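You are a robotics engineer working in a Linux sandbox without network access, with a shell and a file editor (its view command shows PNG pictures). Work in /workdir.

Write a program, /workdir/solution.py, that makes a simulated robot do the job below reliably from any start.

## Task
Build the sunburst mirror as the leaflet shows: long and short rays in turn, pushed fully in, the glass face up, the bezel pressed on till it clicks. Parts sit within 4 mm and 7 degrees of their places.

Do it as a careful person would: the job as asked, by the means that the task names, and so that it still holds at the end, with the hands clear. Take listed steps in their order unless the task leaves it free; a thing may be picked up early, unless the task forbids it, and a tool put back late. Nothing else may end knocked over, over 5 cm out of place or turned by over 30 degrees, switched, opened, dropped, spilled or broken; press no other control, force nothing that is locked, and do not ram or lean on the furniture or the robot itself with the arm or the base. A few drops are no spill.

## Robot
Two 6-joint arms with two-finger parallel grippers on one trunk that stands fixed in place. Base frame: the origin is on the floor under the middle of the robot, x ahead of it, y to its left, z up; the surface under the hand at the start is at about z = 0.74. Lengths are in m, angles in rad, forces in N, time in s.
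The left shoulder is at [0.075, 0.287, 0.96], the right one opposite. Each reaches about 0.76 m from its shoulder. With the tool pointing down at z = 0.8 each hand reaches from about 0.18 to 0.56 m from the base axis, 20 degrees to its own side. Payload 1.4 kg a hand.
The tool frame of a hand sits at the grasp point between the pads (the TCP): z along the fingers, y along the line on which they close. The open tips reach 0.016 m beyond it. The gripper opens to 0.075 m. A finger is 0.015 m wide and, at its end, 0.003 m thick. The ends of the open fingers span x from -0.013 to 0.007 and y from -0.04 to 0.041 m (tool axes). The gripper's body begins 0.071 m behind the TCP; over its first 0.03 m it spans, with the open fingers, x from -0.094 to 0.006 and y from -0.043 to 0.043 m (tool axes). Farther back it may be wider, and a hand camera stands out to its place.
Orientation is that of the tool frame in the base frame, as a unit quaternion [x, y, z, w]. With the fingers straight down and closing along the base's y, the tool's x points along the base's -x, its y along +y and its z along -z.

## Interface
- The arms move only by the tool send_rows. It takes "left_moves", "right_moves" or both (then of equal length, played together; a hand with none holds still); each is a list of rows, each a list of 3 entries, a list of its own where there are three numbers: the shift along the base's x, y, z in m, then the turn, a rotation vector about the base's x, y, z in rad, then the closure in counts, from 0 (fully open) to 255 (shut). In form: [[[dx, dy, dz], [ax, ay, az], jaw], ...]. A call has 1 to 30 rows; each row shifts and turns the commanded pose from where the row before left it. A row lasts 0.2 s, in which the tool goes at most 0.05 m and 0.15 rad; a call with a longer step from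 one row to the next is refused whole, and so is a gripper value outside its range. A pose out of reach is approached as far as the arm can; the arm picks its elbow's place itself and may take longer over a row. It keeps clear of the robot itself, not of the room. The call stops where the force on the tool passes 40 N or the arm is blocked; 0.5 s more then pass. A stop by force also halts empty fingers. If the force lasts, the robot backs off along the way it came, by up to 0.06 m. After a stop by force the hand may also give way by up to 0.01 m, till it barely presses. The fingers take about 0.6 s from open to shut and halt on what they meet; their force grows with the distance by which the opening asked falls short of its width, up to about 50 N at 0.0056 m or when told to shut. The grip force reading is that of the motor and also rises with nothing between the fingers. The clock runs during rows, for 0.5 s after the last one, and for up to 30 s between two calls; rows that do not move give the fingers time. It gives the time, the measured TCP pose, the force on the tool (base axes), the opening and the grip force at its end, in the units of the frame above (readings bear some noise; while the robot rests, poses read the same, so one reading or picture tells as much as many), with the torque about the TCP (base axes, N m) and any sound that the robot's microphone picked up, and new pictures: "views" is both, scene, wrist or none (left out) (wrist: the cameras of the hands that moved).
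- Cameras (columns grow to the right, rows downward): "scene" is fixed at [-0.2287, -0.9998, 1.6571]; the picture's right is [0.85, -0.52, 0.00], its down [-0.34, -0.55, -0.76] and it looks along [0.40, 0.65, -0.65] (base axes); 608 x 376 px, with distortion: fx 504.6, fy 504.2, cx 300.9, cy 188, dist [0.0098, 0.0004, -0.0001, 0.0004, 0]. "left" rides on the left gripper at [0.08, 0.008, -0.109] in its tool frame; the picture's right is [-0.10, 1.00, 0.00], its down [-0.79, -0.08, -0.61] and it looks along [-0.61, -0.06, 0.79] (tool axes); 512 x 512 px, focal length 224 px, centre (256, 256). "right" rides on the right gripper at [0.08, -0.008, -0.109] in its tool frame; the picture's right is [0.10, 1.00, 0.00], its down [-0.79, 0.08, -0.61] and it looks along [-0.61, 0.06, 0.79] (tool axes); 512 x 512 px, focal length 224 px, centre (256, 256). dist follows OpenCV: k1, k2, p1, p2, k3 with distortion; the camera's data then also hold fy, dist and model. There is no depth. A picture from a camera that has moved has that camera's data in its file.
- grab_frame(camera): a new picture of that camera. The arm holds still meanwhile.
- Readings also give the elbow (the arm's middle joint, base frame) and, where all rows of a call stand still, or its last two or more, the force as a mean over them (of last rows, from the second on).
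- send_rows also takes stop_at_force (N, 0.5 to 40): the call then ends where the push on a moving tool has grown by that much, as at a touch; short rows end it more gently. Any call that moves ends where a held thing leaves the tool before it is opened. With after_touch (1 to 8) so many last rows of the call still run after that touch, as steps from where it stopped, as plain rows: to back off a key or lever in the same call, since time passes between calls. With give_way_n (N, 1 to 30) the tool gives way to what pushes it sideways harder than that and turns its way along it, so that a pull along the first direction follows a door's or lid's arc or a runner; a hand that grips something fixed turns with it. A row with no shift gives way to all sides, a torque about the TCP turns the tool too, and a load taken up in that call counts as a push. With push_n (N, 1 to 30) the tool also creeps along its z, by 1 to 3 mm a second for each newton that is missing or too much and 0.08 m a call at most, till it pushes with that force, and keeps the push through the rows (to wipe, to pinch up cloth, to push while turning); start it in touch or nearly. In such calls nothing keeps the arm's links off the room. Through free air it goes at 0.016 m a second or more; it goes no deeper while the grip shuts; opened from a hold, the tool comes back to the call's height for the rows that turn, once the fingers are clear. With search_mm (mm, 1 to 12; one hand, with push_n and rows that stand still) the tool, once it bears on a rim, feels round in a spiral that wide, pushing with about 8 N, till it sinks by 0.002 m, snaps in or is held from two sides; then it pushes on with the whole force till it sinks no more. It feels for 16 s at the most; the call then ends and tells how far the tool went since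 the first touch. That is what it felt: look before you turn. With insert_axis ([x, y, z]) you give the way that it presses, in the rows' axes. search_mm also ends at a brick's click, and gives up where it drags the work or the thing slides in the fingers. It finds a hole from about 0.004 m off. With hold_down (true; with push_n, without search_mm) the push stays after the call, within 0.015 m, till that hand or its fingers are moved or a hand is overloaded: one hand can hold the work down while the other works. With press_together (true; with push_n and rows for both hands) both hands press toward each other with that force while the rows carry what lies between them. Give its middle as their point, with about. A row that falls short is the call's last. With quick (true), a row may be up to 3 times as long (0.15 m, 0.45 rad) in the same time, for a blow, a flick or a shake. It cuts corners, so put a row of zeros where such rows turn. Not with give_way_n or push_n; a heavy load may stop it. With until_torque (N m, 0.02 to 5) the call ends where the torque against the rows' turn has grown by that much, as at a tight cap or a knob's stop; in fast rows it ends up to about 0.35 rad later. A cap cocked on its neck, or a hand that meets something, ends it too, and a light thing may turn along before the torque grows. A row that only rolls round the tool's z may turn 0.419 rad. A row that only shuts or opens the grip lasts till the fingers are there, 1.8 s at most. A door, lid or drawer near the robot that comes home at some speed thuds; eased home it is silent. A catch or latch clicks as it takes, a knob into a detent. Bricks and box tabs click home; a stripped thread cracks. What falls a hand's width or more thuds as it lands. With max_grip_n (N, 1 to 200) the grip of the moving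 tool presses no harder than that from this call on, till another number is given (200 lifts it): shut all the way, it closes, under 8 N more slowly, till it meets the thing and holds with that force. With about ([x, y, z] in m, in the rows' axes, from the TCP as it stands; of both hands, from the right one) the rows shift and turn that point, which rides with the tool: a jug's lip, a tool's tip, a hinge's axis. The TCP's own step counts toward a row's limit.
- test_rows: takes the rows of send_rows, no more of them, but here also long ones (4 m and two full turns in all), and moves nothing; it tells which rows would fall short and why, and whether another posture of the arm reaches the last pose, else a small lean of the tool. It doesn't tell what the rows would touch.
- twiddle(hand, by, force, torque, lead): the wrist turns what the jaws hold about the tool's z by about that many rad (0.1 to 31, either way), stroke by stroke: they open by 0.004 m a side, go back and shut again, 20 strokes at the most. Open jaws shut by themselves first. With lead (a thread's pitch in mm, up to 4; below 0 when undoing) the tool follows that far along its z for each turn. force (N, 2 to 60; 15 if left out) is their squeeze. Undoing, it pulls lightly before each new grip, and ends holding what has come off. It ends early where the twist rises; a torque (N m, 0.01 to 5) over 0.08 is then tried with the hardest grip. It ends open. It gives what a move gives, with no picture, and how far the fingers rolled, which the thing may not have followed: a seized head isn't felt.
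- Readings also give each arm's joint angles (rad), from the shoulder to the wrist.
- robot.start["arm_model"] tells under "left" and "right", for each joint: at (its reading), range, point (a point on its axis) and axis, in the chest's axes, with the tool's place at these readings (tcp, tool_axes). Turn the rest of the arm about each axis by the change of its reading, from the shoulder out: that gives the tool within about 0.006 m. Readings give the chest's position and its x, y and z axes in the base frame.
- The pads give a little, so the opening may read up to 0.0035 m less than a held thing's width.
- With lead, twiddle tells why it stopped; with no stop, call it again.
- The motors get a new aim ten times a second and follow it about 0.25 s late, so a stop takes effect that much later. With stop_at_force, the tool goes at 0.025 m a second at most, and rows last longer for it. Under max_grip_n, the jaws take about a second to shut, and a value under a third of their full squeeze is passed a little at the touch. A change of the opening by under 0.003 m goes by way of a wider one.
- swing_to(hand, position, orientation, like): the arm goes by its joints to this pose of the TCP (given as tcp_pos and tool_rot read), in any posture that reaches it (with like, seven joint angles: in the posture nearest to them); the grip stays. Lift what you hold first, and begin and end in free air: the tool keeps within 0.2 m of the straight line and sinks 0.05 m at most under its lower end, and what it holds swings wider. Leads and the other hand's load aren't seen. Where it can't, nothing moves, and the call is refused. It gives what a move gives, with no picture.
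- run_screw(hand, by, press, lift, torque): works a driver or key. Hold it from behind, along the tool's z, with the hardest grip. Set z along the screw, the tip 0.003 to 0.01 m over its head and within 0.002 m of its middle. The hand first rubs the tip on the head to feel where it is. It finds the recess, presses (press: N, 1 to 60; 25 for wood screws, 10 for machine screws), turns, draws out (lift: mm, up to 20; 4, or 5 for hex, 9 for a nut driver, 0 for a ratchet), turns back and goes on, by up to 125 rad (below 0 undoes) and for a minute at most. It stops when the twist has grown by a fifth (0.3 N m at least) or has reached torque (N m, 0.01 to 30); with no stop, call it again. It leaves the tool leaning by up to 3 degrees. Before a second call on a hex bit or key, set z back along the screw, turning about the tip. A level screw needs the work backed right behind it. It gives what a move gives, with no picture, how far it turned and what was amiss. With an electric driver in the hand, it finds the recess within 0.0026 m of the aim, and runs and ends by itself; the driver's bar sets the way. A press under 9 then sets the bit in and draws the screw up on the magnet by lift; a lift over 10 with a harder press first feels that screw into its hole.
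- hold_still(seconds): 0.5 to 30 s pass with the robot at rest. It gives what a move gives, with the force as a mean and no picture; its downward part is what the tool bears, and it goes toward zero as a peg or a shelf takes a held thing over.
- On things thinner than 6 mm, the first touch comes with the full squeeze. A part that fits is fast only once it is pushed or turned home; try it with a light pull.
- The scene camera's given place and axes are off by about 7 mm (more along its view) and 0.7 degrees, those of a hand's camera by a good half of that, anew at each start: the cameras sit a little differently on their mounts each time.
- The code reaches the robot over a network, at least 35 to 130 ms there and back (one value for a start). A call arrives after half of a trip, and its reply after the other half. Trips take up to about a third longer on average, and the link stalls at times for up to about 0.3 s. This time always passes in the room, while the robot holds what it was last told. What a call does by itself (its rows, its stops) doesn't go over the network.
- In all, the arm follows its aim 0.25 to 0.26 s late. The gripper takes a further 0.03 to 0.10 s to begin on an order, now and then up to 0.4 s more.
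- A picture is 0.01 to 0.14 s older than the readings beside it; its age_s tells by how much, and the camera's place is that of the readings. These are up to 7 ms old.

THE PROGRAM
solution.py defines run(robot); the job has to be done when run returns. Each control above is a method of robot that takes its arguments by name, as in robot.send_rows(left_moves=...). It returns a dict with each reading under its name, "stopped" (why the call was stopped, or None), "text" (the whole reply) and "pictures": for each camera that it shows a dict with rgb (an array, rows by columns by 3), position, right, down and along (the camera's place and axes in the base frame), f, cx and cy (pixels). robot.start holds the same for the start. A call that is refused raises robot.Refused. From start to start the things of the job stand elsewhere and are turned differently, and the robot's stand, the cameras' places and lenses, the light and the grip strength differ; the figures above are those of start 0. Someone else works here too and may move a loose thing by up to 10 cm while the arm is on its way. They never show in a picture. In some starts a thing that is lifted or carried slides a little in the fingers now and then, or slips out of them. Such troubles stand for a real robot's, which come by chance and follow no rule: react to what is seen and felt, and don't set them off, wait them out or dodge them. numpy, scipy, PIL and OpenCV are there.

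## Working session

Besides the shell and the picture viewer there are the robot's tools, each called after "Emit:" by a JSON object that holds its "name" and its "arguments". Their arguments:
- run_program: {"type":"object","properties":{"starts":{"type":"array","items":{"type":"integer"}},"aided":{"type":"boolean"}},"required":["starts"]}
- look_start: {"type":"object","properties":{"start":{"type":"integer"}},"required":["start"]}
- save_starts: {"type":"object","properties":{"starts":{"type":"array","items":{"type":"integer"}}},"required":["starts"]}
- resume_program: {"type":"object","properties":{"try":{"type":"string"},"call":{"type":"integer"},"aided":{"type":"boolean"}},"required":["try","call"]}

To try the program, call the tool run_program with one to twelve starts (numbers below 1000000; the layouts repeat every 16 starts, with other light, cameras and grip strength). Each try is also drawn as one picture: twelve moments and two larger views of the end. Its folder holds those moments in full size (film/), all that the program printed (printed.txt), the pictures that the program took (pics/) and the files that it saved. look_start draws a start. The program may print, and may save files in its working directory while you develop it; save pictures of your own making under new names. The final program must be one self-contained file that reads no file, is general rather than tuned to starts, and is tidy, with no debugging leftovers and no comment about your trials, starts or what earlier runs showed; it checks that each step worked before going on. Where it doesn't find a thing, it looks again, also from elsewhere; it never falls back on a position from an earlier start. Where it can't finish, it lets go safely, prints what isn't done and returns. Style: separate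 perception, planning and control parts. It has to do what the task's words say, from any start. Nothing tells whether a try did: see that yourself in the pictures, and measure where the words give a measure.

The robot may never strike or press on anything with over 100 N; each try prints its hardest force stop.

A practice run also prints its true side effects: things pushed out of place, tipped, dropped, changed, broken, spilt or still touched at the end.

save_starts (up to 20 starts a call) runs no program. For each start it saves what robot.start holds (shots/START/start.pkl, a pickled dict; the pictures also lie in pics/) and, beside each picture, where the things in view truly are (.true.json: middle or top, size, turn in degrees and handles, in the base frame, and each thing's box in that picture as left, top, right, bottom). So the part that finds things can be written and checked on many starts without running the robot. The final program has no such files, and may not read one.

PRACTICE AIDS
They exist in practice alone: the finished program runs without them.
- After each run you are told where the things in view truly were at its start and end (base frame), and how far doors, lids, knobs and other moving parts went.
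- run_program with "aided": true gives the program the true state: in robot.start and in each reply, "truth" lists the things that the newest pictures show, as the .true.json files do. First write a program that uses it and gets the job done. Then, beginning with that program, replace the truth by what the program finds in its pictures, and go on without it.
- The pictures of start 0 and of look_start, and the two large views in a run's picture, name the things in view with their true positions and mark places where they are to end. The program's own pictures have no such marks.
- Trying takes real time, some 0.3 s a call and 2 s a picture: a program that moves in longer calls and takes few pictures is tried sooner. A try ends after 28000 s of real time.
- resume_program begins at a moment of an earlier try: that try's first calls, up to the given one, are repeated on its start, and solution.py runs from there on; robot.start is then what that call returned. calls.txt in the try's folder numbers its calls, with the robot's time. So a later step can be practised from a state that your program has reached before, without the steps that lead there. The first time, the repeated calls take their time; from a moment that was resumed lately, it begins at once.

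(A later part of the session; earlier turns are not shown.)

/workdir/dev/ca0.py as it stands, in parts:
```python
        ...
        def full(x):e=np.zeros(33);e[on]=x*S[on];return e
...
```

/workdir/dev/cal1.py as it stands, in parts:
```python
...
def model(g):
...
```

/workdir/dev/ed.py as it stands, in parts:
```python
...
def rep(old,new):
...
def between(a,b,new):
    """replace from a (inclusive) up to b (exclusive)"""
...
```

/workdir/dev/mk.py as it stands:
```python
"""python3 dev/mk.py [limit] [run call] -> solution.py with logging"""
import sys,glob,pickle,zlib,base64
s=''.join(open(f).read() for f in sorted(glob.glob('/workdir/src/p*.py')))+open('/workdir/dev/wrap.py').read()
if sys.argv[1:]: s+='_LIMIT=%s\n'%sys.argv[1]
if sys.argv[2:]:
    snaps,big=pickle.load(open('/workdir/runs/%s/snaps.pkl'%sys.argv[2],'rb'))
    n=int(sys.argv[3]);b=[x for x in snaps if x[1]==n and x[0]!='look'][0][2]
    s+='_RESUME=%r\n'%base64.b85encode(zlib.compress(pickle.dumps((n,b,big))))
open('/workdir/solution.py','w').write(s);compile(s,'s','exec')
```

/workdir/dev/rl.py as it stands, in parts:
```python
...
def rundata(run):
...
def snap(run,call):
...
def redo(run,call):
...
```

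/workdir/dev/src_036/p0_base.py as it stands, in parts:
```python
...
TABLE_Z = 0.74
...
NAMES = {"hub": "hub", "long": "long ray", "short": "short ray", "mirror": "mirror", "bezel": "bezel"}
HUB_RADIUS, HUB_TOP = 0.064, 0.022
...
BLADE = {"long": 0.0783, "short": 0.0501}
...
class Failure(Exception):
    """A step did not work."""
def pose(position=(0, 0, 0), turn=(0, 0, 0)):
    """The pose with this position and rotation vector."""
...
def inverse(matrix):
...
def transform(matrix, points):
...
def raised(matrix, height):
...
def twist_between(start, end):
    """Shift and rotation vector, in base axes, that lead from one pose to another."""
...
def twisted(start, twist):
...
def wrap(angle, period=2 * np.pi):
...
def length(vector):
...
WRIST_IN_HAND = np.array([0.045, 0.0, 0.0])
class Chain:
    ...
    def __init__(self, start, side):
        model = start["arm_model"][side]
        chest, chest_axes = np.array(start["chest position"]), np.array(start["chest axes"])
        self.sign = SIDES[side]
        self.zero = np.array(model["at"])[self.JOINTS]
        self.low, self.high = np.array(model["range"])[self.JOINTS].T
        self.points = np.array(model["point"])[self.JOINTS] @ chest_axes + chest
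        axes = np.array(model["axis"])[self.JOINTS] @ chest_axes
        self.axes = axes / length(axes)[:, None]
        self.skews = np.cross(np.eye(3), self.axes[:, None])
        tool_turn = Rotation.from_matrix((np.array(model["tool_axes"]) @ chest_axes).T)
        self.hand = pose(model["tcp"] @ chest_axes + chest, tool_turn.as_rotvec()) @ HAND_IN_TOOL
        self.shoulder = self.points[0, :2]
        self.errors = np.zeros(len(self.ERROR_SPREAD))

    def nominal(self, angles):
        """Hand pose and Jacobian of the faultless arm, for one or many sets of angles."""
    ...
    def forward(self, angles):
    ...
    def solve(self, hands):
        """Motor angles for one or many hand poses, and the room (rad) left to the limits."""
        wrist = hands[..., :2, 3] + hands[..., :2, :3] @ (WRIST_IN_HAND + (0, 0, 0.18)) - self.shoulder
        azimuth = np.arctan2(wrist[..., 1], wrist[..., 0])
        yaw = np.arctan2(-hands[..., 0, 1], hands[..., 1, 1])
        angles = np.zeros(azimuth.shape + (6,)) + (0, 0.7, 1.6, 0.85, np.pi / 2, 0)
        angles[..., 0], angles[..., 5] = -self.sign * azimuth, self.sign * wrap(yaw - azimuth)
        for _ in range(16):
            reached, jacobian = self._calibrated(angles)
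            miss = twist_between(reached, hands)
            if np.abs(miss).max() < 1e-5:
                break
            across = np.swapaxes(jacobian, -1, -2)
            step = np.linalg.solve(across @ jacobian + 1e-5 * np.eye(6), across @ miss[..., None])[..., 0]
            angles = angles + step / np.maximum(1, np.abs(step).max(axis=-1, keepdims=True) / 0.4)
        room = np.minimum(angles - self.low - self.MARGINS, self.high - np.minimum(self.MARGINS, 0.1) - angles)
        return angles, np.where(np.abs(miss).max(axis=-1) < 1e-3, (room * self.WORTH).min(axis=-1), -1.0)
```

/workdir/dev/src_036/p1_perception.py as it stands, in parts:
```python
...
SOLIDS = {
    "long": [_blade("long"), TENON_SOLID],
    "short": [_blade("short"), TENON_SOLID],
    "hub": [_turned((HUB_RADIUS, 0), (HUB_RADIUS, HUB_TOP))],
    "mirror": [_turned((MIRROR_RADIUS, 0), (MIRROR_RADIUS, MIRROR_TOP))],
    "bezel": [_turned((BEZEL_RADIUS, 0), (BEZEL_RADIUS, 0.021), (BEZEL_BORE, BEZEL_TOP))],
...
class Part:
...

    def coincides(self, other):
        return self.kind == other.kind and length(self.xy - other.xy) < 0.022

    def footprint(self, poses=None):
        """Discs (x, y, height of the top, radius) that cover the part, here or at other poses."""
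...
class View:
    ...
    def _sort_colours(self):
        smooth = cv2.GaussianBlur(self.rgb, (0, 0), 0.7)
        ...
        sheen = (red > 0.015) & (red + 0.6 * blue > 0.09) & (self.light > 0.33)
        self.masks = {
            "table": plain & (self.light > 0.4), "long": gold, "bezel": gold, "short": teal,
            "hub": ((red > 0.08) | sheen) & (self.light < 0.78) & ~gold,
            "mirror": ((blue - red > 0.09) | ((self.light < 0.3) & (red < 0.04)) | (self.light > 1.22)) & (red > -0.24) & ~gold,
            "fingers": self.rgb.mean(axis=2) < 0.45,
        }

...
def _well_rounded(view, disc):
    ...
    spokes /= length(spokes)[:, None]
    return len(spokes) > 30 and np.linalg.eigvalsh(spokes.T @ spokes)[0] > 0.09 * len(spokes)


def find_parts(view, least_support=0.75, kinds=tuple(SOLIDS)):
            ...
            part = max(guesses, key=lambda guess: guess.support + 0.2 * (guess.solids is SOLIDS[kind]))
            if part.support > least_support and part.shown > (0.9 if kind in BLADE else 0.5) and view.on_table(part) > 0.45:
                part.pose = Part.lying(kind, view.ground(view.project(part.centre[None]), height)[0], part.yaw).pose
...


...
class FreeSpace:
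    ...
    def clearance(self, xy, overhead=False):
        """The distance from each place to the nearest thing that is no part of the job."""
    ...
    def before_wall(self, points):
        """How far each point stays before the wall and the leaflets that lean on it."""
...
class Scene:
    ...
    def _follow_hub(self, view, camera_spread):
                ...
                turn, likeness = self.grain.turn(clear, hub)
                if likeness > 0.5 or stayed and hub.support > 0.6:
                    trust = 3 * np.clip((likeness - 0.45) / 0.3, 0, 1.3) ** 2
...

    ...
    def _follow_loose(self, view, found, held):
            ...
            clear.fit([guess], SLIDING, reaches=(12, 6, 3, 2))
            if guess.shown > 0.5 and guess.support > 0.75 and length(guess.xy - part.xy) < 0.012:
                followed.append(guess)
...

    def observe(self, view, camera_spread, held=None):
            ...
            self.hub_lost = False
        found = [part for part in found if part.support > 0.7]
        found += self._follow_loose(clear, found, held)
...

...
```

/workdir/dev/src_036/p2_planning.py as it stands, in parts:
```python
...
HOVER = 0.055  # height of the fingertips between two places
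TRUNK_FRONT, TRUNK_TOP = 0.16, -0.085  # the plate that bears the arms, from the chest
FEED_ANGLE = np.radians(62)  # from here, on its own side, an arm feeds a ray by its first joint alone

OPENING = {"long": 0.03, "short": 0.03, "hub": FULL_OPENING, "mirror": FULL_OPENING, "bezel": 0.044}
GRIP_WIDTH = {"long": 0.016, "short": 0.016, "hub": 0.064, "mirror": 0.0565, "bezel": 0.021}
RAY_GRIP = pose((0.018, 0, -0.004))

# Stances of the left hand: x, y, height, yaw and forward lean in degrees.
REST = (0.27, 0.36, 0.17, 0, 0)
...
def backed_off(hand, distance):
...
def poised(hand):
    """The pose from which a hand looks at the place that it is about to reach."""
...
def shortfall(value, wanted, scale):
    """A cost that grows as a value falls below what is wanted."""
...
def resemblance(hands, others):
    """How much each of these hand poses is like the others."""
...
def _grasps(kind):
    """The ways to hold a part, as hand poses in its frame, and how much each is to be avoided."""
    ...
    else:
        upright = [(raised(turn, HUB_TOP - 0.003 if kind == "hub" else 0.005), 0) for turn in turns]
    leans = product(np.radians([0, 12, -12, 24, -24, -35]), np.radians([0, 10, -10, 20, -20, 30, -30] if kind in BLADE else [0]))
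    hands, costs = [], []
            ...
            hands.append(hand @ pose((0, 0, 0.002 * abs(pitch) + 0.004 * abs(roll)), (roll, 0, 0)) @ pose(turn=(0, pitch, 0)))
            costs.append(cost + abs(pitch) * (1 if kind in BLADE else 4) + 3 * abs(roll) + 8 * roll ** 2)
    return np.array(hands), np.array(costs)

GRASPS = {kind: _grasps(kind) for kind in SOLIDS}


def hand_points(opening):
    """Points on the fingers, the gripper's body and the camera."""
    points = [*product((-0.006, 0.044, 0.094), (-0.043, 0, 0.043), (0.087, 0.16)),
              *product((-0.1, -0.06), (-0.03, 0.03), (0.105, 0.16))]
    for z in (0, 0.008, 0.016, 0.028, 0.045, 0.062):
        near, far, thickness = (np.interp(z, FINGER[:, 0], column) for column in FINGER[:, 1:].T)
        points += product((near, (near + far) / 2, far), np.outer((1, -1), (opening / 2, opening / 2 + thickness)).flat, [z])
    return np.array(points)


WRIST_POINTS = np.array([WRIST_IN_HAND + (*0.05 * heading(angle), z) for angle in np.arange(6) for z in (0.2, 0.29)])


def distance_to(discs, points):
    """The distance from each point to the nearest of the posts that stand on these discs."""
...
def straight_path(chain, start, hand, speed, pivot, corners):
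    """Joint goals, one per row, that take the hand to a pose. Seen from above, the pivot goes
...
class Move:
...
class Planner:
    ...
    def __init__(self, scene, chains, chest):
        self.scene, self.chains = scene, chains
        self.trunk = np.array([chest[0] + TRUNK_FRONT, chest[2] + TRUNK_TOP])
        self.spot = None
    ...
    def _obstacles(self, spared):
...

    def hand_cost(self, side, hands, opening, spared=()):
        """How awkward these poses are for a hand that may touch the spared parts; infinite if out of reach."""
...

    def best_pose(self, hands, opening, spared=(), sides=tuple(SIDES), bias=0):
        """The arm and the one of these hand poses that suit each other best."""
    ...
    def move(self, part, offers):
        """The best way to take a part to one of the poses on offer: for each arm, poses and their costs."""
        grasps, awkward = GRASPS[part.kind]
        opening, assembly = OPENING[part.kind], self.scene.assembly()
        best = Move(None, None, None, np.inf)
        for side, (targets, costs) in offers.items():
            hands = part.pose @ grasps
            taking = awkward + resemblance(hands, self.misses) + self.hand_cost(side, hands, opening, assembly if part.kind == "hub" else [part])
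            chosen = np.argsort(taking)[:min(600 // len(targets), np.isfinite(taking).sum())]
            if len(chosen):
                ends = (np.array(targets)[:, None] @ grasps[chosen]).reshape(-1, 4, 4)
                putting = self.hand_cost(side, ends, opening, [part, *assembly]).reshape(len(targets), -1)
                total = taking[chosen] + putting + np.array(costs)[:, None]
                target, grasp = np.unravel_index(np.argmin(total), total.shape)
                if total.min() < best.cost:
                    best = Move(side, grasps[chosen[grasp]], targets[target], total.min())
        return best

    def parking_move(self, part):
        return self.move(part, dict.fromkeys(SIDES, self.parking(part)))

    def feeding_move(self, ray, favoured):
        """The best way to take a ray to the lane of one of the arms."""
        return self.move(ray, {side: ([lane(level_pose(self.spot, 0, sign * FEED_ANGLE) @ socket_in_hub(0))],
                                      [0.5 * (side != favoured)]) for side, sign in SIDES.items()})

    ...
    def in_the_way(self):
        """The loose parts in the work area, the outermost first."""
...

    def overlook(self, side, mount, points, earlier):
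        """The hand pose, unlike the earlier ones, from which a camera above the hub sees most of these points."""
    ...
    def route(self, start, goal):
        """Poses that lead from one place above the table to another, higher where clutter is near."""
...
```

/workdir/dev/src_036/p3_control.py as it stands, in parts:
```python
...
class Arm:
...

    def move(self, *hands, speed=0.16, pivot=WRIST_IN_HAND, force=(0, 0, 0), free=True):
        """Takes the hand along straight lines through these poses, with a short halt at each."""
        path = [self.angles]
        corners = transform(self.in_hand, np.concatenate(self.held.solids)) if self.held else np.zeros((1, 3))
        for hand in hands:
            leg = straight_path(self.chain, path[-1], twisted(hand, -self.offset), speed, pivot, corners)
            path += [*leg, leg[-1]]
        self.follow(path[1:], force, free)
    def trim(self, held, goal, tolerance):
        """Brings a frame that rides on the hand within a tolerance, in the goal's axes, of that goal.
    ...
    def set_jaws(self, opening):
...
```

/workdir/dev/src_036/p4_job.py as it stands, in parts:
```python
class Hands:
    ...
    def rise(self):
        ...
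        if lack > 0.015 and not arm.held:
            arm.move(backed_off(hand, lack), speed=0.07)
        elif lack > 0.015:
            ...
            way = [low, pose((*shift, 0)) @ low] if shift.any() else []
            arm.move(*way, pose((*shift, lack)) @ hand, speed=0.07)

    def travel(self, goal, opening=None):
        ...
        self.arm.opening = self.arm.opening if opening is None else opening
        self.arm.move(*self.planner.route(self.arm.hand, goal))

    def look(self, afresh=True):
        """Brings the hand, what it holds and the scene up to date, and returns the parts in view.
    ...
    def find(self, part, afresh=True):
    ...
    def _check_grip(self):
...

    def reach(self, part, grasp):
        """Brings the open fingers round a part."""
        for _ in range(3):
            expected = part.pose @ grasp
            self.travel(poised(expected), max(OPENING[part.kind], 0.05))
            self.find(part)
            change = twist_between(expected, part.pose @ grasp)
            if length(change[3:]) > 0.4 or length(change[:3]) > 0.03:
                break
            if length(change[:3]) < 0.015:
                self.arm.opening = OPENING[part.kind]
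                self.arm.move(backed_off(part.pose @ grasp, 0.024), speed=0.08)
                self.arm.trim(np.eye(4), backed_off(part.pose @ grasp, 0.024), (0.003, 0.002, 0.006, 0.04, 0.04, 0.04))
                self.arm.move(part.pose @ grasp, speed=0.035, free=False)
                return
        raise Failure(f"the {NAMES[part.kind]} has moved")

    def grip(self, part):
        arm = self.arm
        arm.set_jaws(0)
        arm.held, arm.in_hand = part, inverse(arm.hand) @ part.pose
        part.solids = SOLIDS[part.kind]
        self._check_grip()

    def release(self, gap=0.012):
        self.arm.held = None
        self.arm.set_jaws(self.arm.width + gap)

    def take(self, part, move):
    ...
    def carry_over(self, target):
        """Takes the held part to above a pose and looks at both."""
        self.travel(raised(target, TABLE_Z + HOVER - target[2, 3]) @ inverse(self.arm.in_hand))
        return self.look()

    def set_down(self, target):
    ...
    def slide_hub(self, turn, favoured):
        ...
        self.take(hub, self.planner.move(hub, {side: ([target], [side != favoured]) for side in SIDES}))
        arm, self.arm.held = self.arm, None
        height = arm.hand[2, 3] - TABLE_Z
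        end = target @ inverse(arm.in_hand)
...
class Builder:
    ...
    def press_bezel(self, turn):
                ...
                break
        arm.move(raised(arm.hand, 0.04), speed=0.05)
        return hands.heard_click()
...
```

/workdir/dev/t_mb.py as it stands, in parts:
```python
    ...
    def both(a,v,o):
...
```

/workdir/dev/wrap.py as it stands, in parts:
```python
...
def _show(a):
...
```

```bash
cd /workdir/dev; cat > e1.py <<'E'
from ed import *
# reach
rep('''        self.low, self.high = np.array(model["range"])[self.JOINTS].T
''','''        self.low, self.high = np.array(model["range"])[self.JOINTS].T
        self.limits = self.low + self.MARGINS, self.high - np.minimum(self.MARGINS, 0.1)
''')
rep('''        room = np.minimum(angles - self.low - self.MARGINS, self.high - np.minimum(self.MARGINS, 0.1) - angles)
        return angles, np.where(np.abs(miss).max(axis=-1) < 1e-3, (room * self.WORTH).min(axis=-1), -1.0)
''','''        room = np.minimum(angles - self.limits[0], self.limits[1] - angles)
        return angles, np.where(np.abs(miss).max(axis=-1) < 1e-3, (room * self.WORTH).min(axis=-1), -1.0)

    def nearest(self, hand):
        """This pose or, if it is out of reach, the nearest at about its height that is not."""
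        angles, room = self.solve(hand)
        if room >= 0:
            return hand
        fit = least_squares(lambda angles: twist_between(self.forward(angles), hand) / (0.01, 0.01, 0.002, 0.1, 0.1, 0.1),
                            np.clip(angles, *self.limits), bounds=self.limits)
        return self.forward(fit.x)
''')
rep('''    def move(self, *hands, speed=0.16, pivot=WRIST_IN_HAND, force=(0, 0, 0), free=True):
        """Takes the hand along straight lines through these poses, with a short halt at each."""
''','''    def move(self, *hands, speed=0.16, pivot=WRIST_IN_HAND, force=(0, 0, 0), free=True, roughly=False):
        """Takes the hand along straight lines through these poses, with a short halt at each.
        Roughly, it makes do with the nearest poses in reach."""
''')
rep('''            leg = straight_path(self.chain, path[-1], twisted(hand, -self.offset), speed, pivot, corners)
''','''            goal = twisted(hand, -self.offset)
            leg = straight_path(self.chain, path[-1], self.chain.nearest(goal) if roughly else goal, speed, pivot, corners)
''')
rep("arm.move(backed_off(hand, lack), speed=0.07)","arm.move(backed_off(hand, lack), speed=0.07, roughly=True)")
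rep("arm.move(*way, pose((*shift, lack)) @ hand, speed=0.07)","arm.move(*way, pose((*shift, lack)) @ hand, speed=0.07, roughly=True)")
rep("self.arm.move(*self.planner.route(self.arm.hand, goal))","self.arm.move(*self.planner.route(self.arm.hand, goal), roughly=True)")
rep("        arm.move(raised(arm.hand, 0.04), speed=0.05)","        arm.move(raised(arm.hand, 0.04), speed=0.05, roughly=True)")
# trunk and hand model
rep('''TRUNK_FRONT, TRUNK_TOP = 0.16, -0.085  # the plate that bears the arms, from the chest
''','''TRUNK_CORNER = np.array([0.16, 0.42, -0.108])  # of the plate that bears the arms, from the chest
''')
rep("self.trunk = np.array([chest[0] + TRUNK_FRONT, chest[2] + TRUNK_TOP])","self.trunk = chest + TRUNK_CORNER")
rep('''    points = [*product((-0.006, 0.044, 0.094), (-0.043, 0, 0.043), (0.087, 0.16)),
              *product((-0.1, -0.06), (-0.03, 0.03), (0.105, 0.16))]
''','''    points = [*product((-0.006, 0.044, 0.094), (-0.064, 0, 0.064), (0.08, 0.12)),
              *product((-0.1, -0.06), (-0.03, 0.03), (0.108, 0.16))]
''')
between('''    def hand_cost(self''','''    def best_pose(''','''    def _trunk_clearance(self, side, points):
        """How far each set of points stays from the trunk's plate and the foot of an arm."""
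        to_plate = (np.abs(points) - self.trunk).max(axis=-1)
        return np.minimum(to_plate, length(points[..., :2] - self.chains[side].shoulder) - FOOT_RADIUS).min(axis=-1)

    def hand_cost(self, side, hands, opening, spared=()):
        """How awkward these poses are for a hand that may touch the spared parts; infinite if out of reach."""
        chain, space, body = self.chains[side], self.scene.space, hand_points(opening)
        angles, room = chain.solve(hands)
        fine = room > 0
        cost = np.full(len(hands), np.inf)
        if fine.any():
            points, as_read = transform(hands[fine], body), transform(chain.nominal(angles[fine])[0], body)
            xy, height = points[..., :2], points[..., 2] - TABLE_Z
            to_trunk = self._trunk_clearance(side, np.concatenate([points, as_read], axis=1))
            to_overhang = np.where(np.abs(height - space.OVERHEAD) < 0.022, space.clearance(xy, True), 1).min(axis=-1)
            to_clutter = (space.clearance(xy) + 0.3 * np.maximum(height - 0.06, 0)).min(axis=-1)
            to_wall = space.before_wall(transform(hands[fine], WRIST_POINTS + (0, 0, HOVER))).min(axis=-1)
            cost[fine] = (shortfall(distance_to(self._obstacles(spared), points).min(axis=-1), 0.008, 0.003)
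                          + shortfall(to_clutter, 0.025, 0.015) + shortfall(to_overhang, 0.02, 0.03)
                          + shortfall(to_trunk, 0.025, 0.007) + shortfall(to_wall, 0.03, 0.015)
                          + shortfall(room[fine], 0.12, 0.08) + 0.05 * angles[fine, 5] ** 2
                          + np.where((to_trunk > 0.008) & (to_wall > 0), 0, np.inf))
        return cost

    def crowding(self, part, poses):
        """How much a part would press on other things at each of these poses on the table."""
        discs = part.footprint(poses)
        xy, radius = discs[..., :2], discs[0, 0, 3]
        return (shortfall(self.scene.space.clearance(xy).min(axis=1) - radius, 0.02, 0.01)
                + shortfall(distance_to(self._obstacles([part]), xy).min(axis=1) - radius, 0.002, 0.005))

''')
rep('''FEED_ANGLE =''','''FOOT_RADIUS = 0.045  # of an arm, where it stands on that plate
FEED_ANGLE =''')
# slanted grasps
rep('''RAY_GRIP = pose((0.018, 0, -0.004))
''','''RAY_GRIP = pose((0.018, 0, -0.004))
SLANTS = (0, 0.35, -0.35, 0.7, -0.7)  # a loose ray that is gripped aslant swings round between the fingers
''')
rep("[0, 10, -10, 20, -20, 30, -30] if","[0, 10, -10, 20, -20] if")
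rep('''GRASPS = {kind: _grasps(kind) for kind in SOLIDS}
''','''GRASPS = {kind: _grasps(kind) for kind in SOLIDS}


def slanted(grasps, slant):
    """Grasps turned about the upright through their fingertips."""
    turned = pose(turn=(0, 0, slant)) @ grasps
    turned[..., :3, 3] = grasps[..., :3, 3]
    return turned


def slant_of(kind, grasp):
    return wrap(np.arctan2(-grasp[0, 1], grasp[1, 1]), np.pi) * (kind in BLADE)


def opening_for(kind, slant):
    return OPENING[kind] + 0.03 * abs(slant)
''')
between('''        grasps, awkward = GRASPS[part.kind]''','''    def parking_move''','''        grasps, awkward = GRASPS[part.kind]
        assembly = self.scene.assembly()
        slants = SLANTS if part.kind in BLADE and part in self.scene.loose else [0]
        best = Move(None, None, None, np.inf)
        for slant, (side, (targets, costs)) in product(slants, offers.items()):
            if best.cost < 3 * abs(slant):
                break
            hands = part.pose @ slanted(grasps, slant)
            taking = (awkward + resemblance(hands, self.misses)
                      + self.hand_cost(side, hands, opening_for(part.kind, slant), assembly if part.kind == "hub" else [part]))
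            if slant:
                taking += 2 * abs(slant) + self.crowding(part, hands @ inverse(grasps))
            chosen = np.argsort(taking)[:min(600 // len(targets), np.isfinite(taking).sum())]
            if len(chosen):
                ends = (np.array(targets)[:, None] @ grasps[chosen]).reshape(-1, 4, 4)
                putting = self.hand_cost(side, ends, OPENING[part.kind], [part, *assembly]).reshape(len(targets), -1)
                total = taking[chosen] + putting + np.array(costs)[:, None]
                target, grasp = np.unravel_index(np.argmin(total), total.shape)
                if total.min() < best.cost:
                    best = Move(side, slanted(grasps[chosen[grasp]], slant), targets[target], total.min())
        return best

''')
between('''    def reach(self, part, grasp):''','''    def release(''','''    def reach(self, part, grasp):
        """Brings the open fingers round a part."""
        arm, opening = self.arm, opening_for(part.kind, slant_of(part.kind, grasp))
        for _ in range(3):
            expected = part.pose @ grasp
            self.travel(self.planner.lookout(part, expected), max(opening, 0.05))
            self.find(part)
            hand = part.pose @ grasp
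            change = twist_between(expected, hand)
            if length(change[3:]) > 0.4 or length(change[:3]) > 0.03:
                break
            if length(change[:3]) < 0.015:
                arm.opening, near = opening, backed_off(hand, 0.024)
                detour = [poised(hand)] if length((poised(hand) - arm.hand)[:2, 3]) > 0.025 else []
                arm.move(*detour, near, speed=0.08, roughly=True)
                arm.trim(np.eye(4), near, (0.003, 0.002, 0.006, 0.0012 / opening, 0.04, 0.04))
                return arm.move(hand, speed=0.035, free=False)
        raise Failure(f"the {NAMES[part.kind]} has moved")

    def grip(self, part):
        arm = self.arm
        arm.set_jaws(0)
        grasp = inverse(part.pose) @ arm.hand
        arm.held, arm.in_hand = part, inverse(slanted(grasp, -slant_of(part.kind, grasp)))
        part.pose, part.solids = arm.hand @ arm.in_hand, SOLIDS[part.kind]
        self._check_grip()

''')
rep('''    def overlook(self''','''    def lookout(self, part, hand):
        """From where a hand looks before it reaches for a part. Its fingers must not hide the hub."""
        inward = self.scene.hub.xy - hand[:2, 3]
        hiding = part.kind in BLADE and part not in self.scene.loose and inward @ hand[:2, 0] > 0
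        return pose((*0.6 * inward, self.hover)) @ hand if hiding else poised(hand)

    def overlook(self''')
# hub grasp on the low corner of the fingertips
between('''    else:
        upright = [(raised(turn, HUB_TOP - 0.003''','''            costs.append(cost + abs(pitch)''','''    else:
        upright = [(raised(turn, HUB_TOP - 0.005 if kind == "hub" else 0.005), 0) for turn in turns]
    leans = product(np.radians([0, 12, -12, 24, -24, -35]), np.radians([0, 10, -10, 20, -20] if kind in BLADE else [0]))
    hands, costs = [], []
    for (hand, cost), (pitch, roll) in product(upright, leans):
        if np.hypot(pitch, roll) < np.radians(40):
            # Only the lower corner of a leaning fingertip meets the hub's low collar.
            ahead = -np.clip(0.015 * pitch, -0.005, 0.005) * (kind == "hub")
            hands.append(hand @ pose((ahead, 0, 0.002 * abs(pitch) + 0.004 * abs(roll)), (roll, 0, 0)) @ pose(turn=(0, pitch, 0)))
''')
# perception thresholds
rep("return len(spokes) > 30 and","return len(spokes) > 20 and")
rep("if likeness > 0.5 or stayed and hub.support > 0.6:","if likeness > 0.5 or stayed and hub.support > 0.5:")
rep('''    def coincides(self, other):''','''    def sits(self, support):
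        """Whether the last fit had this support. The glass may show the table's colour, so less will do for it."""
        return self.support > support * (0.7 if self.kind == "mirror" else 1)

    def coincides(self, other):''')
rep("if part.support > least_support and part.shown","if part.sits(least_support) and part.shown")
rep("if guess.shown > 0.5 and guess.support > 0.75 and","if guess.shown > 0.5 and guess.sits(0.75) and")
rep("found = [part for part in found if part.support > 0.7]","found = [part for part in found if part.sits(0.7)]")
# places that are taken
rep('''        """Takes the held part to above a pose and looks at both."""
        self.travel(raised(target, TABLE_Z + HOVER - target[2, 3]) @ inverse(self.arm.in_hand))
        return self.look()
''','''        """Takes the held part to above a pose and makes sure that no loose part has got there."""
        self.travel(raised(target, TABLE_Z + HOVER - target[2, 3]) @ inverse(self.arm.in_hand))
        self.look()
        if self.planner.is_taken(self.arm.held, target):
            raise Failure(f"the place for the {NAMES[self.arm.held.kind]} is taken")
''')
rep('''    def best_pose(self''','''    def is_taken(self, part, target):
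        discs = part.footprint(target)
        return np.min(distance_to(self._obstacles([part, *self.scene.assembly()]), discs[:, :2]) - discs[:, 3]) < 0.004

    def best_pose(self''')
E
python3 e1.py; grep -n "def feeling_paths" -A8 ../src/p2_planning.py; time python3 pl0.py
```

```text
145:def feeling_paths(height):
146-    """Two stretches of places for a tenon's end, in the frame of its socket. It wags in a little
147-    too low and rises, the more so the harder it presses, since the wrist gives way downwards."""
148-    steps = np.arange(27)
149-    rise = np.interp(steps, (0, 1, 5, 12, 26), (0, 0.0003, 0.0005, 0.002, 0.0052))
150-    return np.split(np.c_[0.001 - 0.0007 * steps, np.resize((0, 0.0007, 0, -0.0007), 27), height + rise], [13])
151-
152-
153-@dataclass
0 [0.37 0.  ] front 0.215 5s Ll1.0 Rs0.6 Rl0.6 Ls1.1 Rs1.0 | Lh1.0 Rl0.4 Rl3.0(r-10,p-24) Ll5.8(r20,p0) Ll0.4 Ll0.4 Ll1.1(r0,p-35) Ls0.1 Rs0.1 Rs0.1 Rs0.1 Rs0.1 Rs0.1 Lm0.0[0. 0.] Rb0.1[-0.02  0.06]
1 [0.36 0.  ] front 0.170 3s Ls1.7(r0,p-35) Ll1.8(r0,p24) Rs0.4 Rs0.5 | Lh0.0 Ll0.2 Ll0.2 Ll0.4 Ll0.2 Ll1.1 Ll0.6 Ls0.2 Rs0.4 Rs0.2 Rs0.1 Rs0.4 Rs0.6 Lm0.1[0. 0.] Rb0.1[-0.06  0.02]
2 [0.37 0.  ] front 0.220 4s Rs1.0 Ll0.6 Rs0.8 | Lh1.0 Rl2.3 Ll0.4 Ll0.1 Ll0.1 Ll0.5 Ll1.1(r0,p-35) Ls1.0 Ls0.8(r0,p-35) Rs0.4 Rs0.4 Rs0.1 Rs0.7 Lm0.0[0. 0.] Rb0.1[-0.06  0.02]
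3 [0.36 0.  ] front 0.170 4s Ls0.5 Ls1.6(r0,p-35) Ll1.0 Ll0.8 Lm1.6 | Lh0.0 Ll0.6(r0,p-24) Ll0.2 Ll1.2 Ll0.4 Ll0.2 Ll0.5 Ls0.4 Rs0.2 Rs0.2 Rs0.1 Rs0.1 Rs2.4(r0,p-35) Lm0.0[0. 0.] Rb0.0[0. 0.]
4 [0.37 0.  ] front 0.215 5s Rs1.2 Ls0.9 Ll1.1 | Lh0.0 Ll0.2 Ll0.2 Ll0.2 Ll0.4 Ll4.0(r-20,p0) Ll0.2 Ls0.1 Ls4.8(r20,p0) Rs0.3 Rs0.1 Rs1.3(r0,p-24) Rs1.3 Lm0.0[ 0.01 -0.01] Rb0.0[0. 0.]
5 [0.37 0.  ] front 0.225 4s Rl0.7 Rs0.4 Ll0.5 Rs1.3 Ls0.9 | Lh1.5 Rl0.1 Ll0.1 Ll0.1 Ll0.3 Ll0.2 Ll0.4 Ls0.1 Rs0.1 Rs0.4 Rs0.5 Rs0.9(r0,p-24) Rs4.4(r0,p-35) Lm0.9[-0.02  0.  ] Rb0.0[0.01 0.01]
6 [0.36 0.  ] front 0.175 6s Rb0.1 Rs0.3 Ll2.5 Ll0.8 Rs1.1 Rs1.3 Rs1.6 | Lh0.0 Ll0.7 Ll0.2 Ll0.4 Ll0.8 Ll0.1 Ll0.4 Ls1.6(r-10,p-35) Rs0.1 Rs0.1 Rs0.3 Rs0.1 Rs2.7(r-10,p-24) Lm0.0[0. 0.] Rb0.0[0. 0.]
7 [0.36 0.  ] front 0.165 3s Rs0.4 Ll0.7 Rs1.1 Ll0.9 Rl1.5 | Rh0.4 Rl0.3 Ll0.6(r0,p-24) Ll0.4 Ll0.2 Ll0.1 Ll0.4 Ls0.7 Rs0.1 Rs0.1 Rs0.1 Rs0.5 Rs0.8 Lm0.9[-0.01  0.01] Rb0.0[-0.01  0.01]
8 [0.37 0.  ] front 0.225 3s Ll2.7 Ll0.8 Rs0.3 Rs1.9 | Lh0.0 Ll0.1 Ll0.1 Ll0.9(r0,p-24) Ll0.1 Ll0.4 Ll0.5 Ls0.4 Rs0.7 Rs0.1 Rs0.4 Rs0.1 Rs0.6(r0,p-24) Lm0.0[0. 0.] Rb0.0[-0.02  0.04]
9 [0.32 0.  ] front 0.120 5s Rs0.6(r0,p-24) Ll0.7(r0,p24) Rl6.2(r0,p24) Ll1.6 | Rh0.2 Rl0.1 Ll0.2 Ll1.2(r0,p-35) Ll0.4 PARKLl4.5(r10,p24) Ll0.6 Ll0.6(r0,p-24) Rs0.8(r0,p24) Rs0.2 Rs0.3 Rs0.2 Rs0.6(r0,p-24) Rs1.1(r0,p-24) Lm0.0[0. 0.] Rb0.0[0.   0.04]
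10 [0.41 0.  ] front 0.275 4s Ll0.2 Ls3.3 Rs0.2 Rs1.1(r0,p-24) Rs1.2 | Lh0.0 Ll0.1 Ll0.4 Ll0.5 Ll1.5(r0,p-24) Ll0.9 Ll1.1(r0,p-35) Ls0.1 Rs0.1 Rs0.1 Rs0.1 Rs0.5 Rs1.2 Lm0.0[0. 0.] Rb0.0[0. 0.]
11 [0.36 0.  ] front 0.185 5s Ll0.2 Rs0.7 Ll0.7 Ll0.8 | Lh0.0 Ll0.3 Ll0.1 Ll0.1 Ll0.4 Ll1.5(r0,p24) Ll0.1 Rs0.4 Rs0.4 Rs0.2 Rs0.1 Rs2.1(r-10,p-24) Rs4.2(r-10,p24) Lm0.0[0. 0.] Rb0.0[0. 0.]
12 [0.41 0.  ] front 0.275 5s Rs1.9(r0,p-35) Rs1.0 Ls0.8 Ls1.0 | Lh1.7(r0,p-24) Ll0.6(r0,p-24) Ll0.1 Ll0.2 Ll1.0(r0,p-24) Ll1.3(r0,p-35) Ll2.2 Ls0.4 Ls0.1 Rs0.4 Rs0.2 Rs0.1 Rs3.1(r-10,p-35) Lm9.6(r0,p24)[-0.04  0.04] Rb0.0[0. 0.]
13 [0.41 0.  ] front 0.280 3s Ll0.7 Rs0.5 Rs0.4 Ll0.6 Rs1.3 | Lh1.7(r0,p-24) Ll0.1 Ll0.6 Ll0.4 Ll1.4(r0,p-35) Ll0.6 Ll0.6(r0,p-24) Rs0.4 Rs0.1 Rs0.4 Rs0.4 Rs0.8 Rs0.8 Lm0.0[0. 0.] Rb0.5[-0.01  0.02]
14 [0.36 0.  ] front 0.165 5s Ll1.1(r0,p-24) Ll1.1 Rb1.3 Ll1.5 | Rh1.7 Ll0.2 Ll0.3 Ll0.9(r0,p-24) Ll0.4 Ll1.2 Ll0.5 Rs0.1 Rs0.4 Rs0.1 Rs0.1 Rs1.1(r0,p24) Rs2.3(r0,p24) Lm0.0[0. 0.] Rb0.0[0. 0.]
15 [0.4 0. ] front 0.265 5s Rs1.4(r0,p-24) Rs0.5 Rs0.9 Ls0.8 | PARKLl5.8(r20,p0) Lh0.2 Ll0.1 Ll0.1 Ll0.1 Ll0.4 PARKLl9.5(r20,p0) Ll0.1 Ll0.5 Ls0.2 Rs0.4 Rs0.4 Rs0.1 Rs0.1 Rs2.0 Lm0.4[-0.01  0.01] Rb0.0[0. 0.]
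real	1m17.671s
user	1m17.403s
sys	0m0.380s
```

```bash
cd /workdir/dev; cat > e2.py <<'E'
from ed import *
between('''    steps = np.arange(27)
''','''

@dataclass
class Move''','''    steps = np.arange(-3, 27)
    rise = np.interp(steps, (0, 1, 5, 12, 26), (0, 0.0003, 0.0005, 0.002, 0.0052))
    wag = 0.0007 * np.sin(np.maximum(steps, 0) * np.pi / 2)
    return np.split(np.c_[0.001 - 0.0007 * steps, wag, height + rise], [16])
''')
rep('''        arm, self.arm.held = self.arm, None
''','''        if self.planner.in_the_way():
            raise Failure("a part has got in the hub's way")
        arm, self.arm.held = self.arm, None
''')
E
python3 e2.py; cat > t7.py <<'E'
from rl import *
L,_=rundata('036_start76')
for n in [k for k in L if 620<k<770]:
    B,T,args,p=snap('036_start76',n);arm=B.hands.arm;d=length((arm.hand@arm.mount)[:3,3]-(.565,.528,.75))
    if d>.45: continue
    B,T,seen,p=redo('036_start76',n);print(n,'%.2f'%d,[(_show(q),round(q.support,2)) for q in seen if q.kind=='mirror'])
for run,ns in (('036_start75',[629]),('036_start79',[672]),('036_start64',[569,582,605,712]),('036_start67',[574,587])):
    for n in ns:
        B,T,seen,p=redo(run,n);print(run,n,B.scene.hub in seen)
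E
python3 t7.py; cd ..; time python3 dev/de0.py 2>&1 | tail -20
```

```text
650 0.17 [('mirror@[570 536]/0', np.float64(0.78))]
652 0.22 [('mirror@[570 537]/0', np.float64(0.68))]
654 0.42 []
656 0.36 []
658 0.41 [('mirror@[579 546]/0', np.float64(0.63))]
664 0.45 []
700 0.42 []
702 0.42 []
704 0.43 []
708 0.42 []
710 0.36 []
712 0.42 [('mirror@[577 543]/0', np.float64(0.64))]
718 0.45 []
754 0.42 []
756 0.42 []
758 0.43 []
764 0.43 []
766 0.36 []
768 0.41 [('mirror@[578 544]/0', np.float64(0.64))]
036_start75 629 True
036_start79 672 True
036_start64 569 True
036_start64 582 False
036_start64 605 False
036_start64 712 False
036_start67 574 True
036_start67 587 False
0 15 [5 4 4 4 4 6 4 2 5 4 3 4 3 3 2] [] []
1 15 [8 3 5 5 4 2 6 3 2 6 4 1 5 6 2] [] []
2 15 [6 3 5 6 5 5 8 2 3 3 4 5 4 4 1] [] [('flip', 'short', np.float64(0.48))]
3 15 [8 4 3 4 4 5 5 5 2 2 3 6 7 5 7] [] []
4 15 [7 5 5 2 2 3 3 6 7 2 8 1 0 3 4] [('short', array([ 0.32, -0.39]))] []
5 15 [5 2 4 3 5 4 1 4 5 4 3 7 1 4 3] [] []
6 15 [8 3 5 3 5 4 3 3 5 3 6 3 2 4 6] [] []
7 15 [7 5 6 7 3 4 2 1 6 5 3 3 3 2 3] [] []
8 15 [7 4 5 3 5 5 5 4 3 2 1 5 3 3 1] [] []
9 15 [7 6 3 4 6 2 2 1 4 5 4 3 4 4 2] [] [('fp', 'mirror', array([0.23, 0.52]), np.float64(0.59))]
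10 15 [5 4 2 3 6 3 5 3 7 3 2 2 4 3 4] [] []
11 15 [7 4 5 3 7 3 4 5 5 4 0 2 4 2 3] [('short', array([ 0.24, -0.46]))] []
12 15 [6 4 6 4 1 3 7 2 1 3 4 3 5 0 3] [('mirror', array([0.56, 0.53]))] []
13 15 [6 2 8 1 7 2 5 3 4 5 3 8 6 4 1] [] [('flip', 'short', np.float64(0.48)), ('flip', 'short', np.float64(0.49))]
14 15 [6 4 3 3 4 2 5 5 2 3 4 5 2 4 7] [] [('flip', 'long', np.float64(0.4))]
15 15 [5 4 5 5 6 1 5 1 8 7 8 4 3 2 4] [] []
2 3 [-6.21 -1.66 -0.53] [6.21 7.89 8.3  1.66 3.84 4.38 0.53 1.1  1.24]
3 43 [-1.03 -0.24 -0.14] [ 1.75  4.24 12.68  0.32  1.43  2.36  0.42  1.45  4.01]
5 120 [-1.88 -0.07 -0.09] [ 1.88  4.75 11.78  0.19  0.56  1.32  0.31  0.75  2.31]
47.835278034210205
real	0m48.170s
user	1m16.672s
sys	0m0.723s
```

```bash
cd /workdir; cat dev/de0.py dev/lib.py dev/fs0.py
```

```text
from lib import *
cams=pickle.load(open('dev/truecams.pkl','rb'))
t0=time.time();ims=[];out={};LE=[]
for s in range(16):
    st,log,T=load(s);TP=true_parts(T);cnt=np.zeros(len(TP),int);bad=[];out[s]=[]
    for h in SIDES:
        ch=Chain(st,h);pics=[r['pictures'][h] for hh,r in log if hh==h];tint=table_tint(pics);m0=inverse(ch.hand)@campose(st['pictures'][h]);mount=find_mount(pics,m0,tint)
        for (hh,r),(_,Tc,n,e) in zip([('left',st),('right',st)]+log,cams[s]):
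            if hh!=h:continue
            q=np.array(r[h+'_joint angles'])[Chain.JOINTS]
            v=View(r['pictures'][h],ch.forward(q),mount,tint,.075)
            v.fit(find_parts(v,.4),SLIDING,levelling(.02,.06),(8,6,4,2));P=find_parts(v);v.fit(P,SLIDING,levelling(.01,.03))
            if Tc is None or n<3:continue
            vt=View(r['pictures'][h],Tc@inverse(mount),mount,tint,.075);vt.fit([p for p in true_parts(T) if length(p.centre-Tc[:3,3])<.5],SLIDING/60,np.r_[[.01]*3,[.05]*3]);Tc=vt.camera
            out[s].append((h,q,mount,v.camera,[(p.kind,p.pose) for p in P],Tc))
            D=Tc@inverse(v.camera);tw=twist_between(v.hand,vt.hand);LE.append((len(P),tw[2]*1e3,*np.degrees(tw[3:5])))
            for p in P:
                d=[length(transform(D,p.centre)-t.centre)+(t.kind!=p.kind) for t in TP];i=np.argmin(d)
                if d[i]>.02:bad.append(('fp',p.kind,p.xy.round(2),round(p.support,2)));ims.append(draw(v,[p],1))
                else:
                    cnt[i]+=1
                    if p.kind in BLADE and abs(wrap(p.yaw-TP[i].yaw))>1:bad.append(('flip',p.kind,round(length(p.centre-Tc[:3,3]),2)))
    print(s,len(TP),cnt,[(t.kind,t.xy) for t,c in zip(TP,cnt) if c==0],bad)
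LE=np.array(LE)
for a,b in((0,1),(1,2),(2,3),(3,5),(5,20)):
    k=(LE[:,0]>=a)&(LE[:,0]<b)
    if k.any():print(a,k.sum(),np.median(LE[k,1:],0),np.percentile(abs(LE[k,1:]),[50,90,100],axis=0).T.ravel())
print(time.time()-t0);pickle.dump(out,open('dev/dets.pkl','wb'))
if ims:sheet(ims[:12],4)
import pickle,sys,glob,time
for _f in ('p0_base','p1_perception','p2_planning','p3_control','p4_job'):
    if glob.glob(f'/workdir/src/{_f}.py'): exec(compile(open(f'/workdir/src/{_f}.py').read(),f'/workdir/src/{_f}.py','exec'))
np.set_printoptions(suppress=True,linewidth=200,precision=2)
KIND={'mirror hub':'hub','long gold ray':'long','short teal ray':'short','round mirror':'mirror','gold bezel':'bezel'}
def true_parts(truth): return [Part.lying(KIND[t['name']],np.array(t['centre'][:2]),np.radians(t['yaw'])) for t in truth if t['name'] in KIND and 'yaw' in t]
def load(s):
    f=glob.glob(f'/workdir/runs/0[01][09]_start{s}/survey.pkl')[0]
    st,log=pickle.load(open(f,'rb'))
    T=[]
    for r in [st]+[r for _,r in log]:
        for t in r['truth']:
            if 'centre' in t and 'yaw' in t and not any(o['name']==t['name'] and np.allclose(o['centre'],t['centre'],atol=.003) for o in T):T.append(t)
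    return st,log,T
def draw(v,parts,scale=2,rows=350,text=True):
    im=cv2.resize(np.clip(v.rgb[:rows,:,::-1]*180,0,255).astype(np.uint8),None,fx=scale,fy=scale,interpolation=cv2.INTER_CUBIC)
    for p in parts:
        P,n=v.outline(p)
        for u in (v.project(P)+.5)*scale:
            if 0<=u[0]<im.shape[1] and 0<=u[1]<im.shape[0]: im[int(u[1]),int(u[0])]=(0,0,255)
        if text: cv2.putText(im,'%d'%(p.support*100),tuple(np.clip(v.project(p.centre)*scale+10,-999,9999).astype(int).tolist()),0,.45,(255,0,0),1)
    return im
def sheet(ims,cols,out='/workdir/dev/m.jpg'):
    ims=list(ims)
    while len(ims)%cols: ims.append(np.zeros_like(ims[0]))
    cv2.imwrite(out,np.vstack([np.hstack(ims[i:i+cols]) for i in range(0,len(ims),cols)]))
def campose(p): return pose(p['position'],Rotation.from_matrix(np.array([p['right'],p['down'],p['along']]).T).as_rotvec())
def masks(v,rows=350):
    im=np.clip(v.rgb[:rows,:,::-1]*180,0,255).astype(np.uint8)
    for k,c in dict(table=(200,255,200),hub=(0,0,255),long=(0,255,255),short=(255,255,0),mirror=(255,0,0)).items(): im[v.masks[k][:rows]]=c
    im[v.open[:rows]==0]//=2
    return im
from lib import *
import os
if not os.path.exists('shots.pkl'):
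  A={}
  for s in range(16):
    st,log,T=load(s);shots=[];keep=[];err={}
    for side in SIDES:
        R=[r for h,r in log if h==side];ch=Chain(st,side);P=[r['pictures'][side] for r in R]
        tint=table_tint(P);mount=find_mount(P,inverse(ch.hand)@campose(st['pictures'][side]),tint);err[side]=ch
        for r in R+[st]:
            q=np.array(r[side+'_joint angles'])[Chain.JOINTS];v=View(r['pictures'][side],ch.forward(q),mount,tint,.075)
            v.fit(find_parts(v,.4),SLIDING,levelling(.02,.06),(8,6,4,2));F=find_parts(v);v.fit(F,SLIDING,levelling(.01,.03));shots.append((ch,q,v,F));keep.append((r['pictures'][side],mount,tint))
    calibrate(shots);A[s]=([(k,v.hand,[(p.kind,p.pose) for p in F]) for k,(_,_,v,F) in zip(keep,shots)],T,{h:c.errors for h,c in err.items()})
  pickle.dump(A,open('shots.pkl','wb'))
A=pickle.load(open('shots.pkl','rb'))
def space(s):
    F=FreeSpace()
    for (p,m,t),h,P in A[s][0]:F.add(View(p,h,m,t,.075),[Part(*x) for x in P])
    return F
px=lambda p:(int((.85-p[1])/.005*1.4),int((.9-p[0])/.005*1.4))
def pic(s,F):
    im=np.dstack([(F.distances[0]>0)*120+(F.distances[1]>0)*120]*3).astype(np.uint8);im[F.cells[...,0]<F.front,0]=0;im=cv2.resize(im[::-1,::-1].copy(),None,fx=1.4,fy=1.4)
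    for t in A[s][1]:
        if t['name'] in KIND:continue
        if 'oak' in t['name']:cv2.circle(im,px(t['centre']),int(t['size'][0]*140),(0,0,255))
        else:cv2.polylines(im,[np.array([px(transform(level_pose(t['centre'],0,np.radians(t['yaw'])),(a*t['size'][0]/2,b*t['size'][1]/2,0))) for a,b in((1,1),(1,-1),(-1,-1),(-1,1))])],True,(0,0,255))
    for p in true_parts(A[s][1]):
        for d in p.footprint():cv2.circle(im,px(d),int(d[3]*280),(0,160,0))
    return im
if __name__=='__main__':sheet([pic(s,space(s)) for s in range(16)],4)
```

View /workdir/dev/m.jpg

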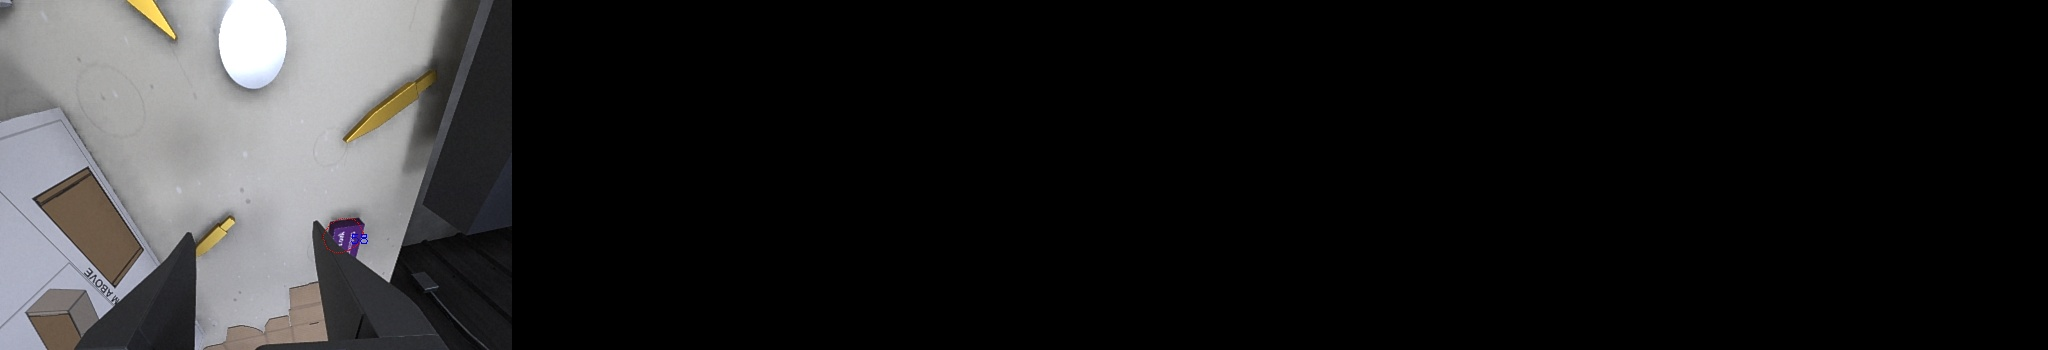

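```bash
cd /workdir/dev; cat > e3.py <<'E'
from ed import *
rep('''        """Whether the last fit had this support. The glass may show the table's colour, so less will do for it."""
        return self.support > support * (0.7 if self.kind == "mirror" else 1)
''','''        """Whether the last fit had this support. Less will do for glass in full view, which may look much like the table."""
        return self.support > support * (0.7 if self.kind == "mirror" and self.shown > 0.9 else 1)
''')
rep('''        self.masks = {
            "table"''','''        grey = (red > -0.24) & (red < 0.15) & (blue < 0.6)
        self.masks = {
            "table"''')
rep("(self.light > 1.22)) & (red > -0.24) & ~gold,","(self.light > 1.22)) & grey & ~gold,")
E
python3 e3.py; python3 t7.py | head -5; cd ..; python3 dev/de0.py 2>&1 | head -16 | cut -c1-120; python3 dev/mk.py 1300
```

```text
650 0.17 [('mirror@[570 536]/0', np.float64(0.78))]
652 0.22 [('mirror@[570 537]/0', np.float64(0.68))]
654 0.42 []
656 0.36 []
658 0.41 []
0 15 [5 4 4 4 4 6 4 2 5 4 3 4 3 3 2] [] []
1 15 [8 3 5 5 4 2 6 3 2 6 4 1 5 6 2] [] []
2 15 [6 3 5 6 5 5 8 2 3 3 4 5 4 4 1] [] [('flip', 'short', np.float64(0.48))]
3 15 [8 4 3 4 4 5 5 5 2 2 3 6 7 5 7] [] []
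4 15 [7 5 5 2 2 3 3 6 7 2 8 1 0 3 4] [('short', array([ 0.32, -0.39]))] [('flip', 'long', np.float64(0.49))]
5 15 [5 2 4 3 5 4 1 4 5 4 3 7 1 4 3] [] []
6 15 [8 3 5 3 5 4 3 3 5 3 6 3 2 4 6] [] []
7 15 [7 5 6 7 3 4 2 1 6 5 3 3 3 2 3] [] []
8 15 [7 4 5 3 5 5 5 4 3 2 1 5 3 3 1] [] []
9 15 [7 6 3 4 6 2 2 1 4 5 4 3 4 4 2] [] []
10 15 [5 4 2 3 6 3 5 3 7 3 2 2 4 3 4] [] []
11 15 [7 4 5 3 7 3 4 5 5 4 0 2 4 2 3] [('short', array([ 0.24, -0.46]))] []
12 15 [6 4 6 4 1 3 7 2 1 3 4 3 5 0 3] [('mirror', array([0.56, 0.53]))] []
13 15 [6 2 8 1 7 2 5 3 4 5 3 8 6 4 1] [] [('flip', 'short', np.float64(0.48)), ('flip', 'short', np.float64(0.49))]
14 15 [6 4 3 3 4 2 5 5 2 3 4 4 2 4 7] [] [('flip', 'long', np.float64(0.4))]
15 15 [5 4 5 5 6 1 5 1 8 7 8 4 3 2 4] [] []
```

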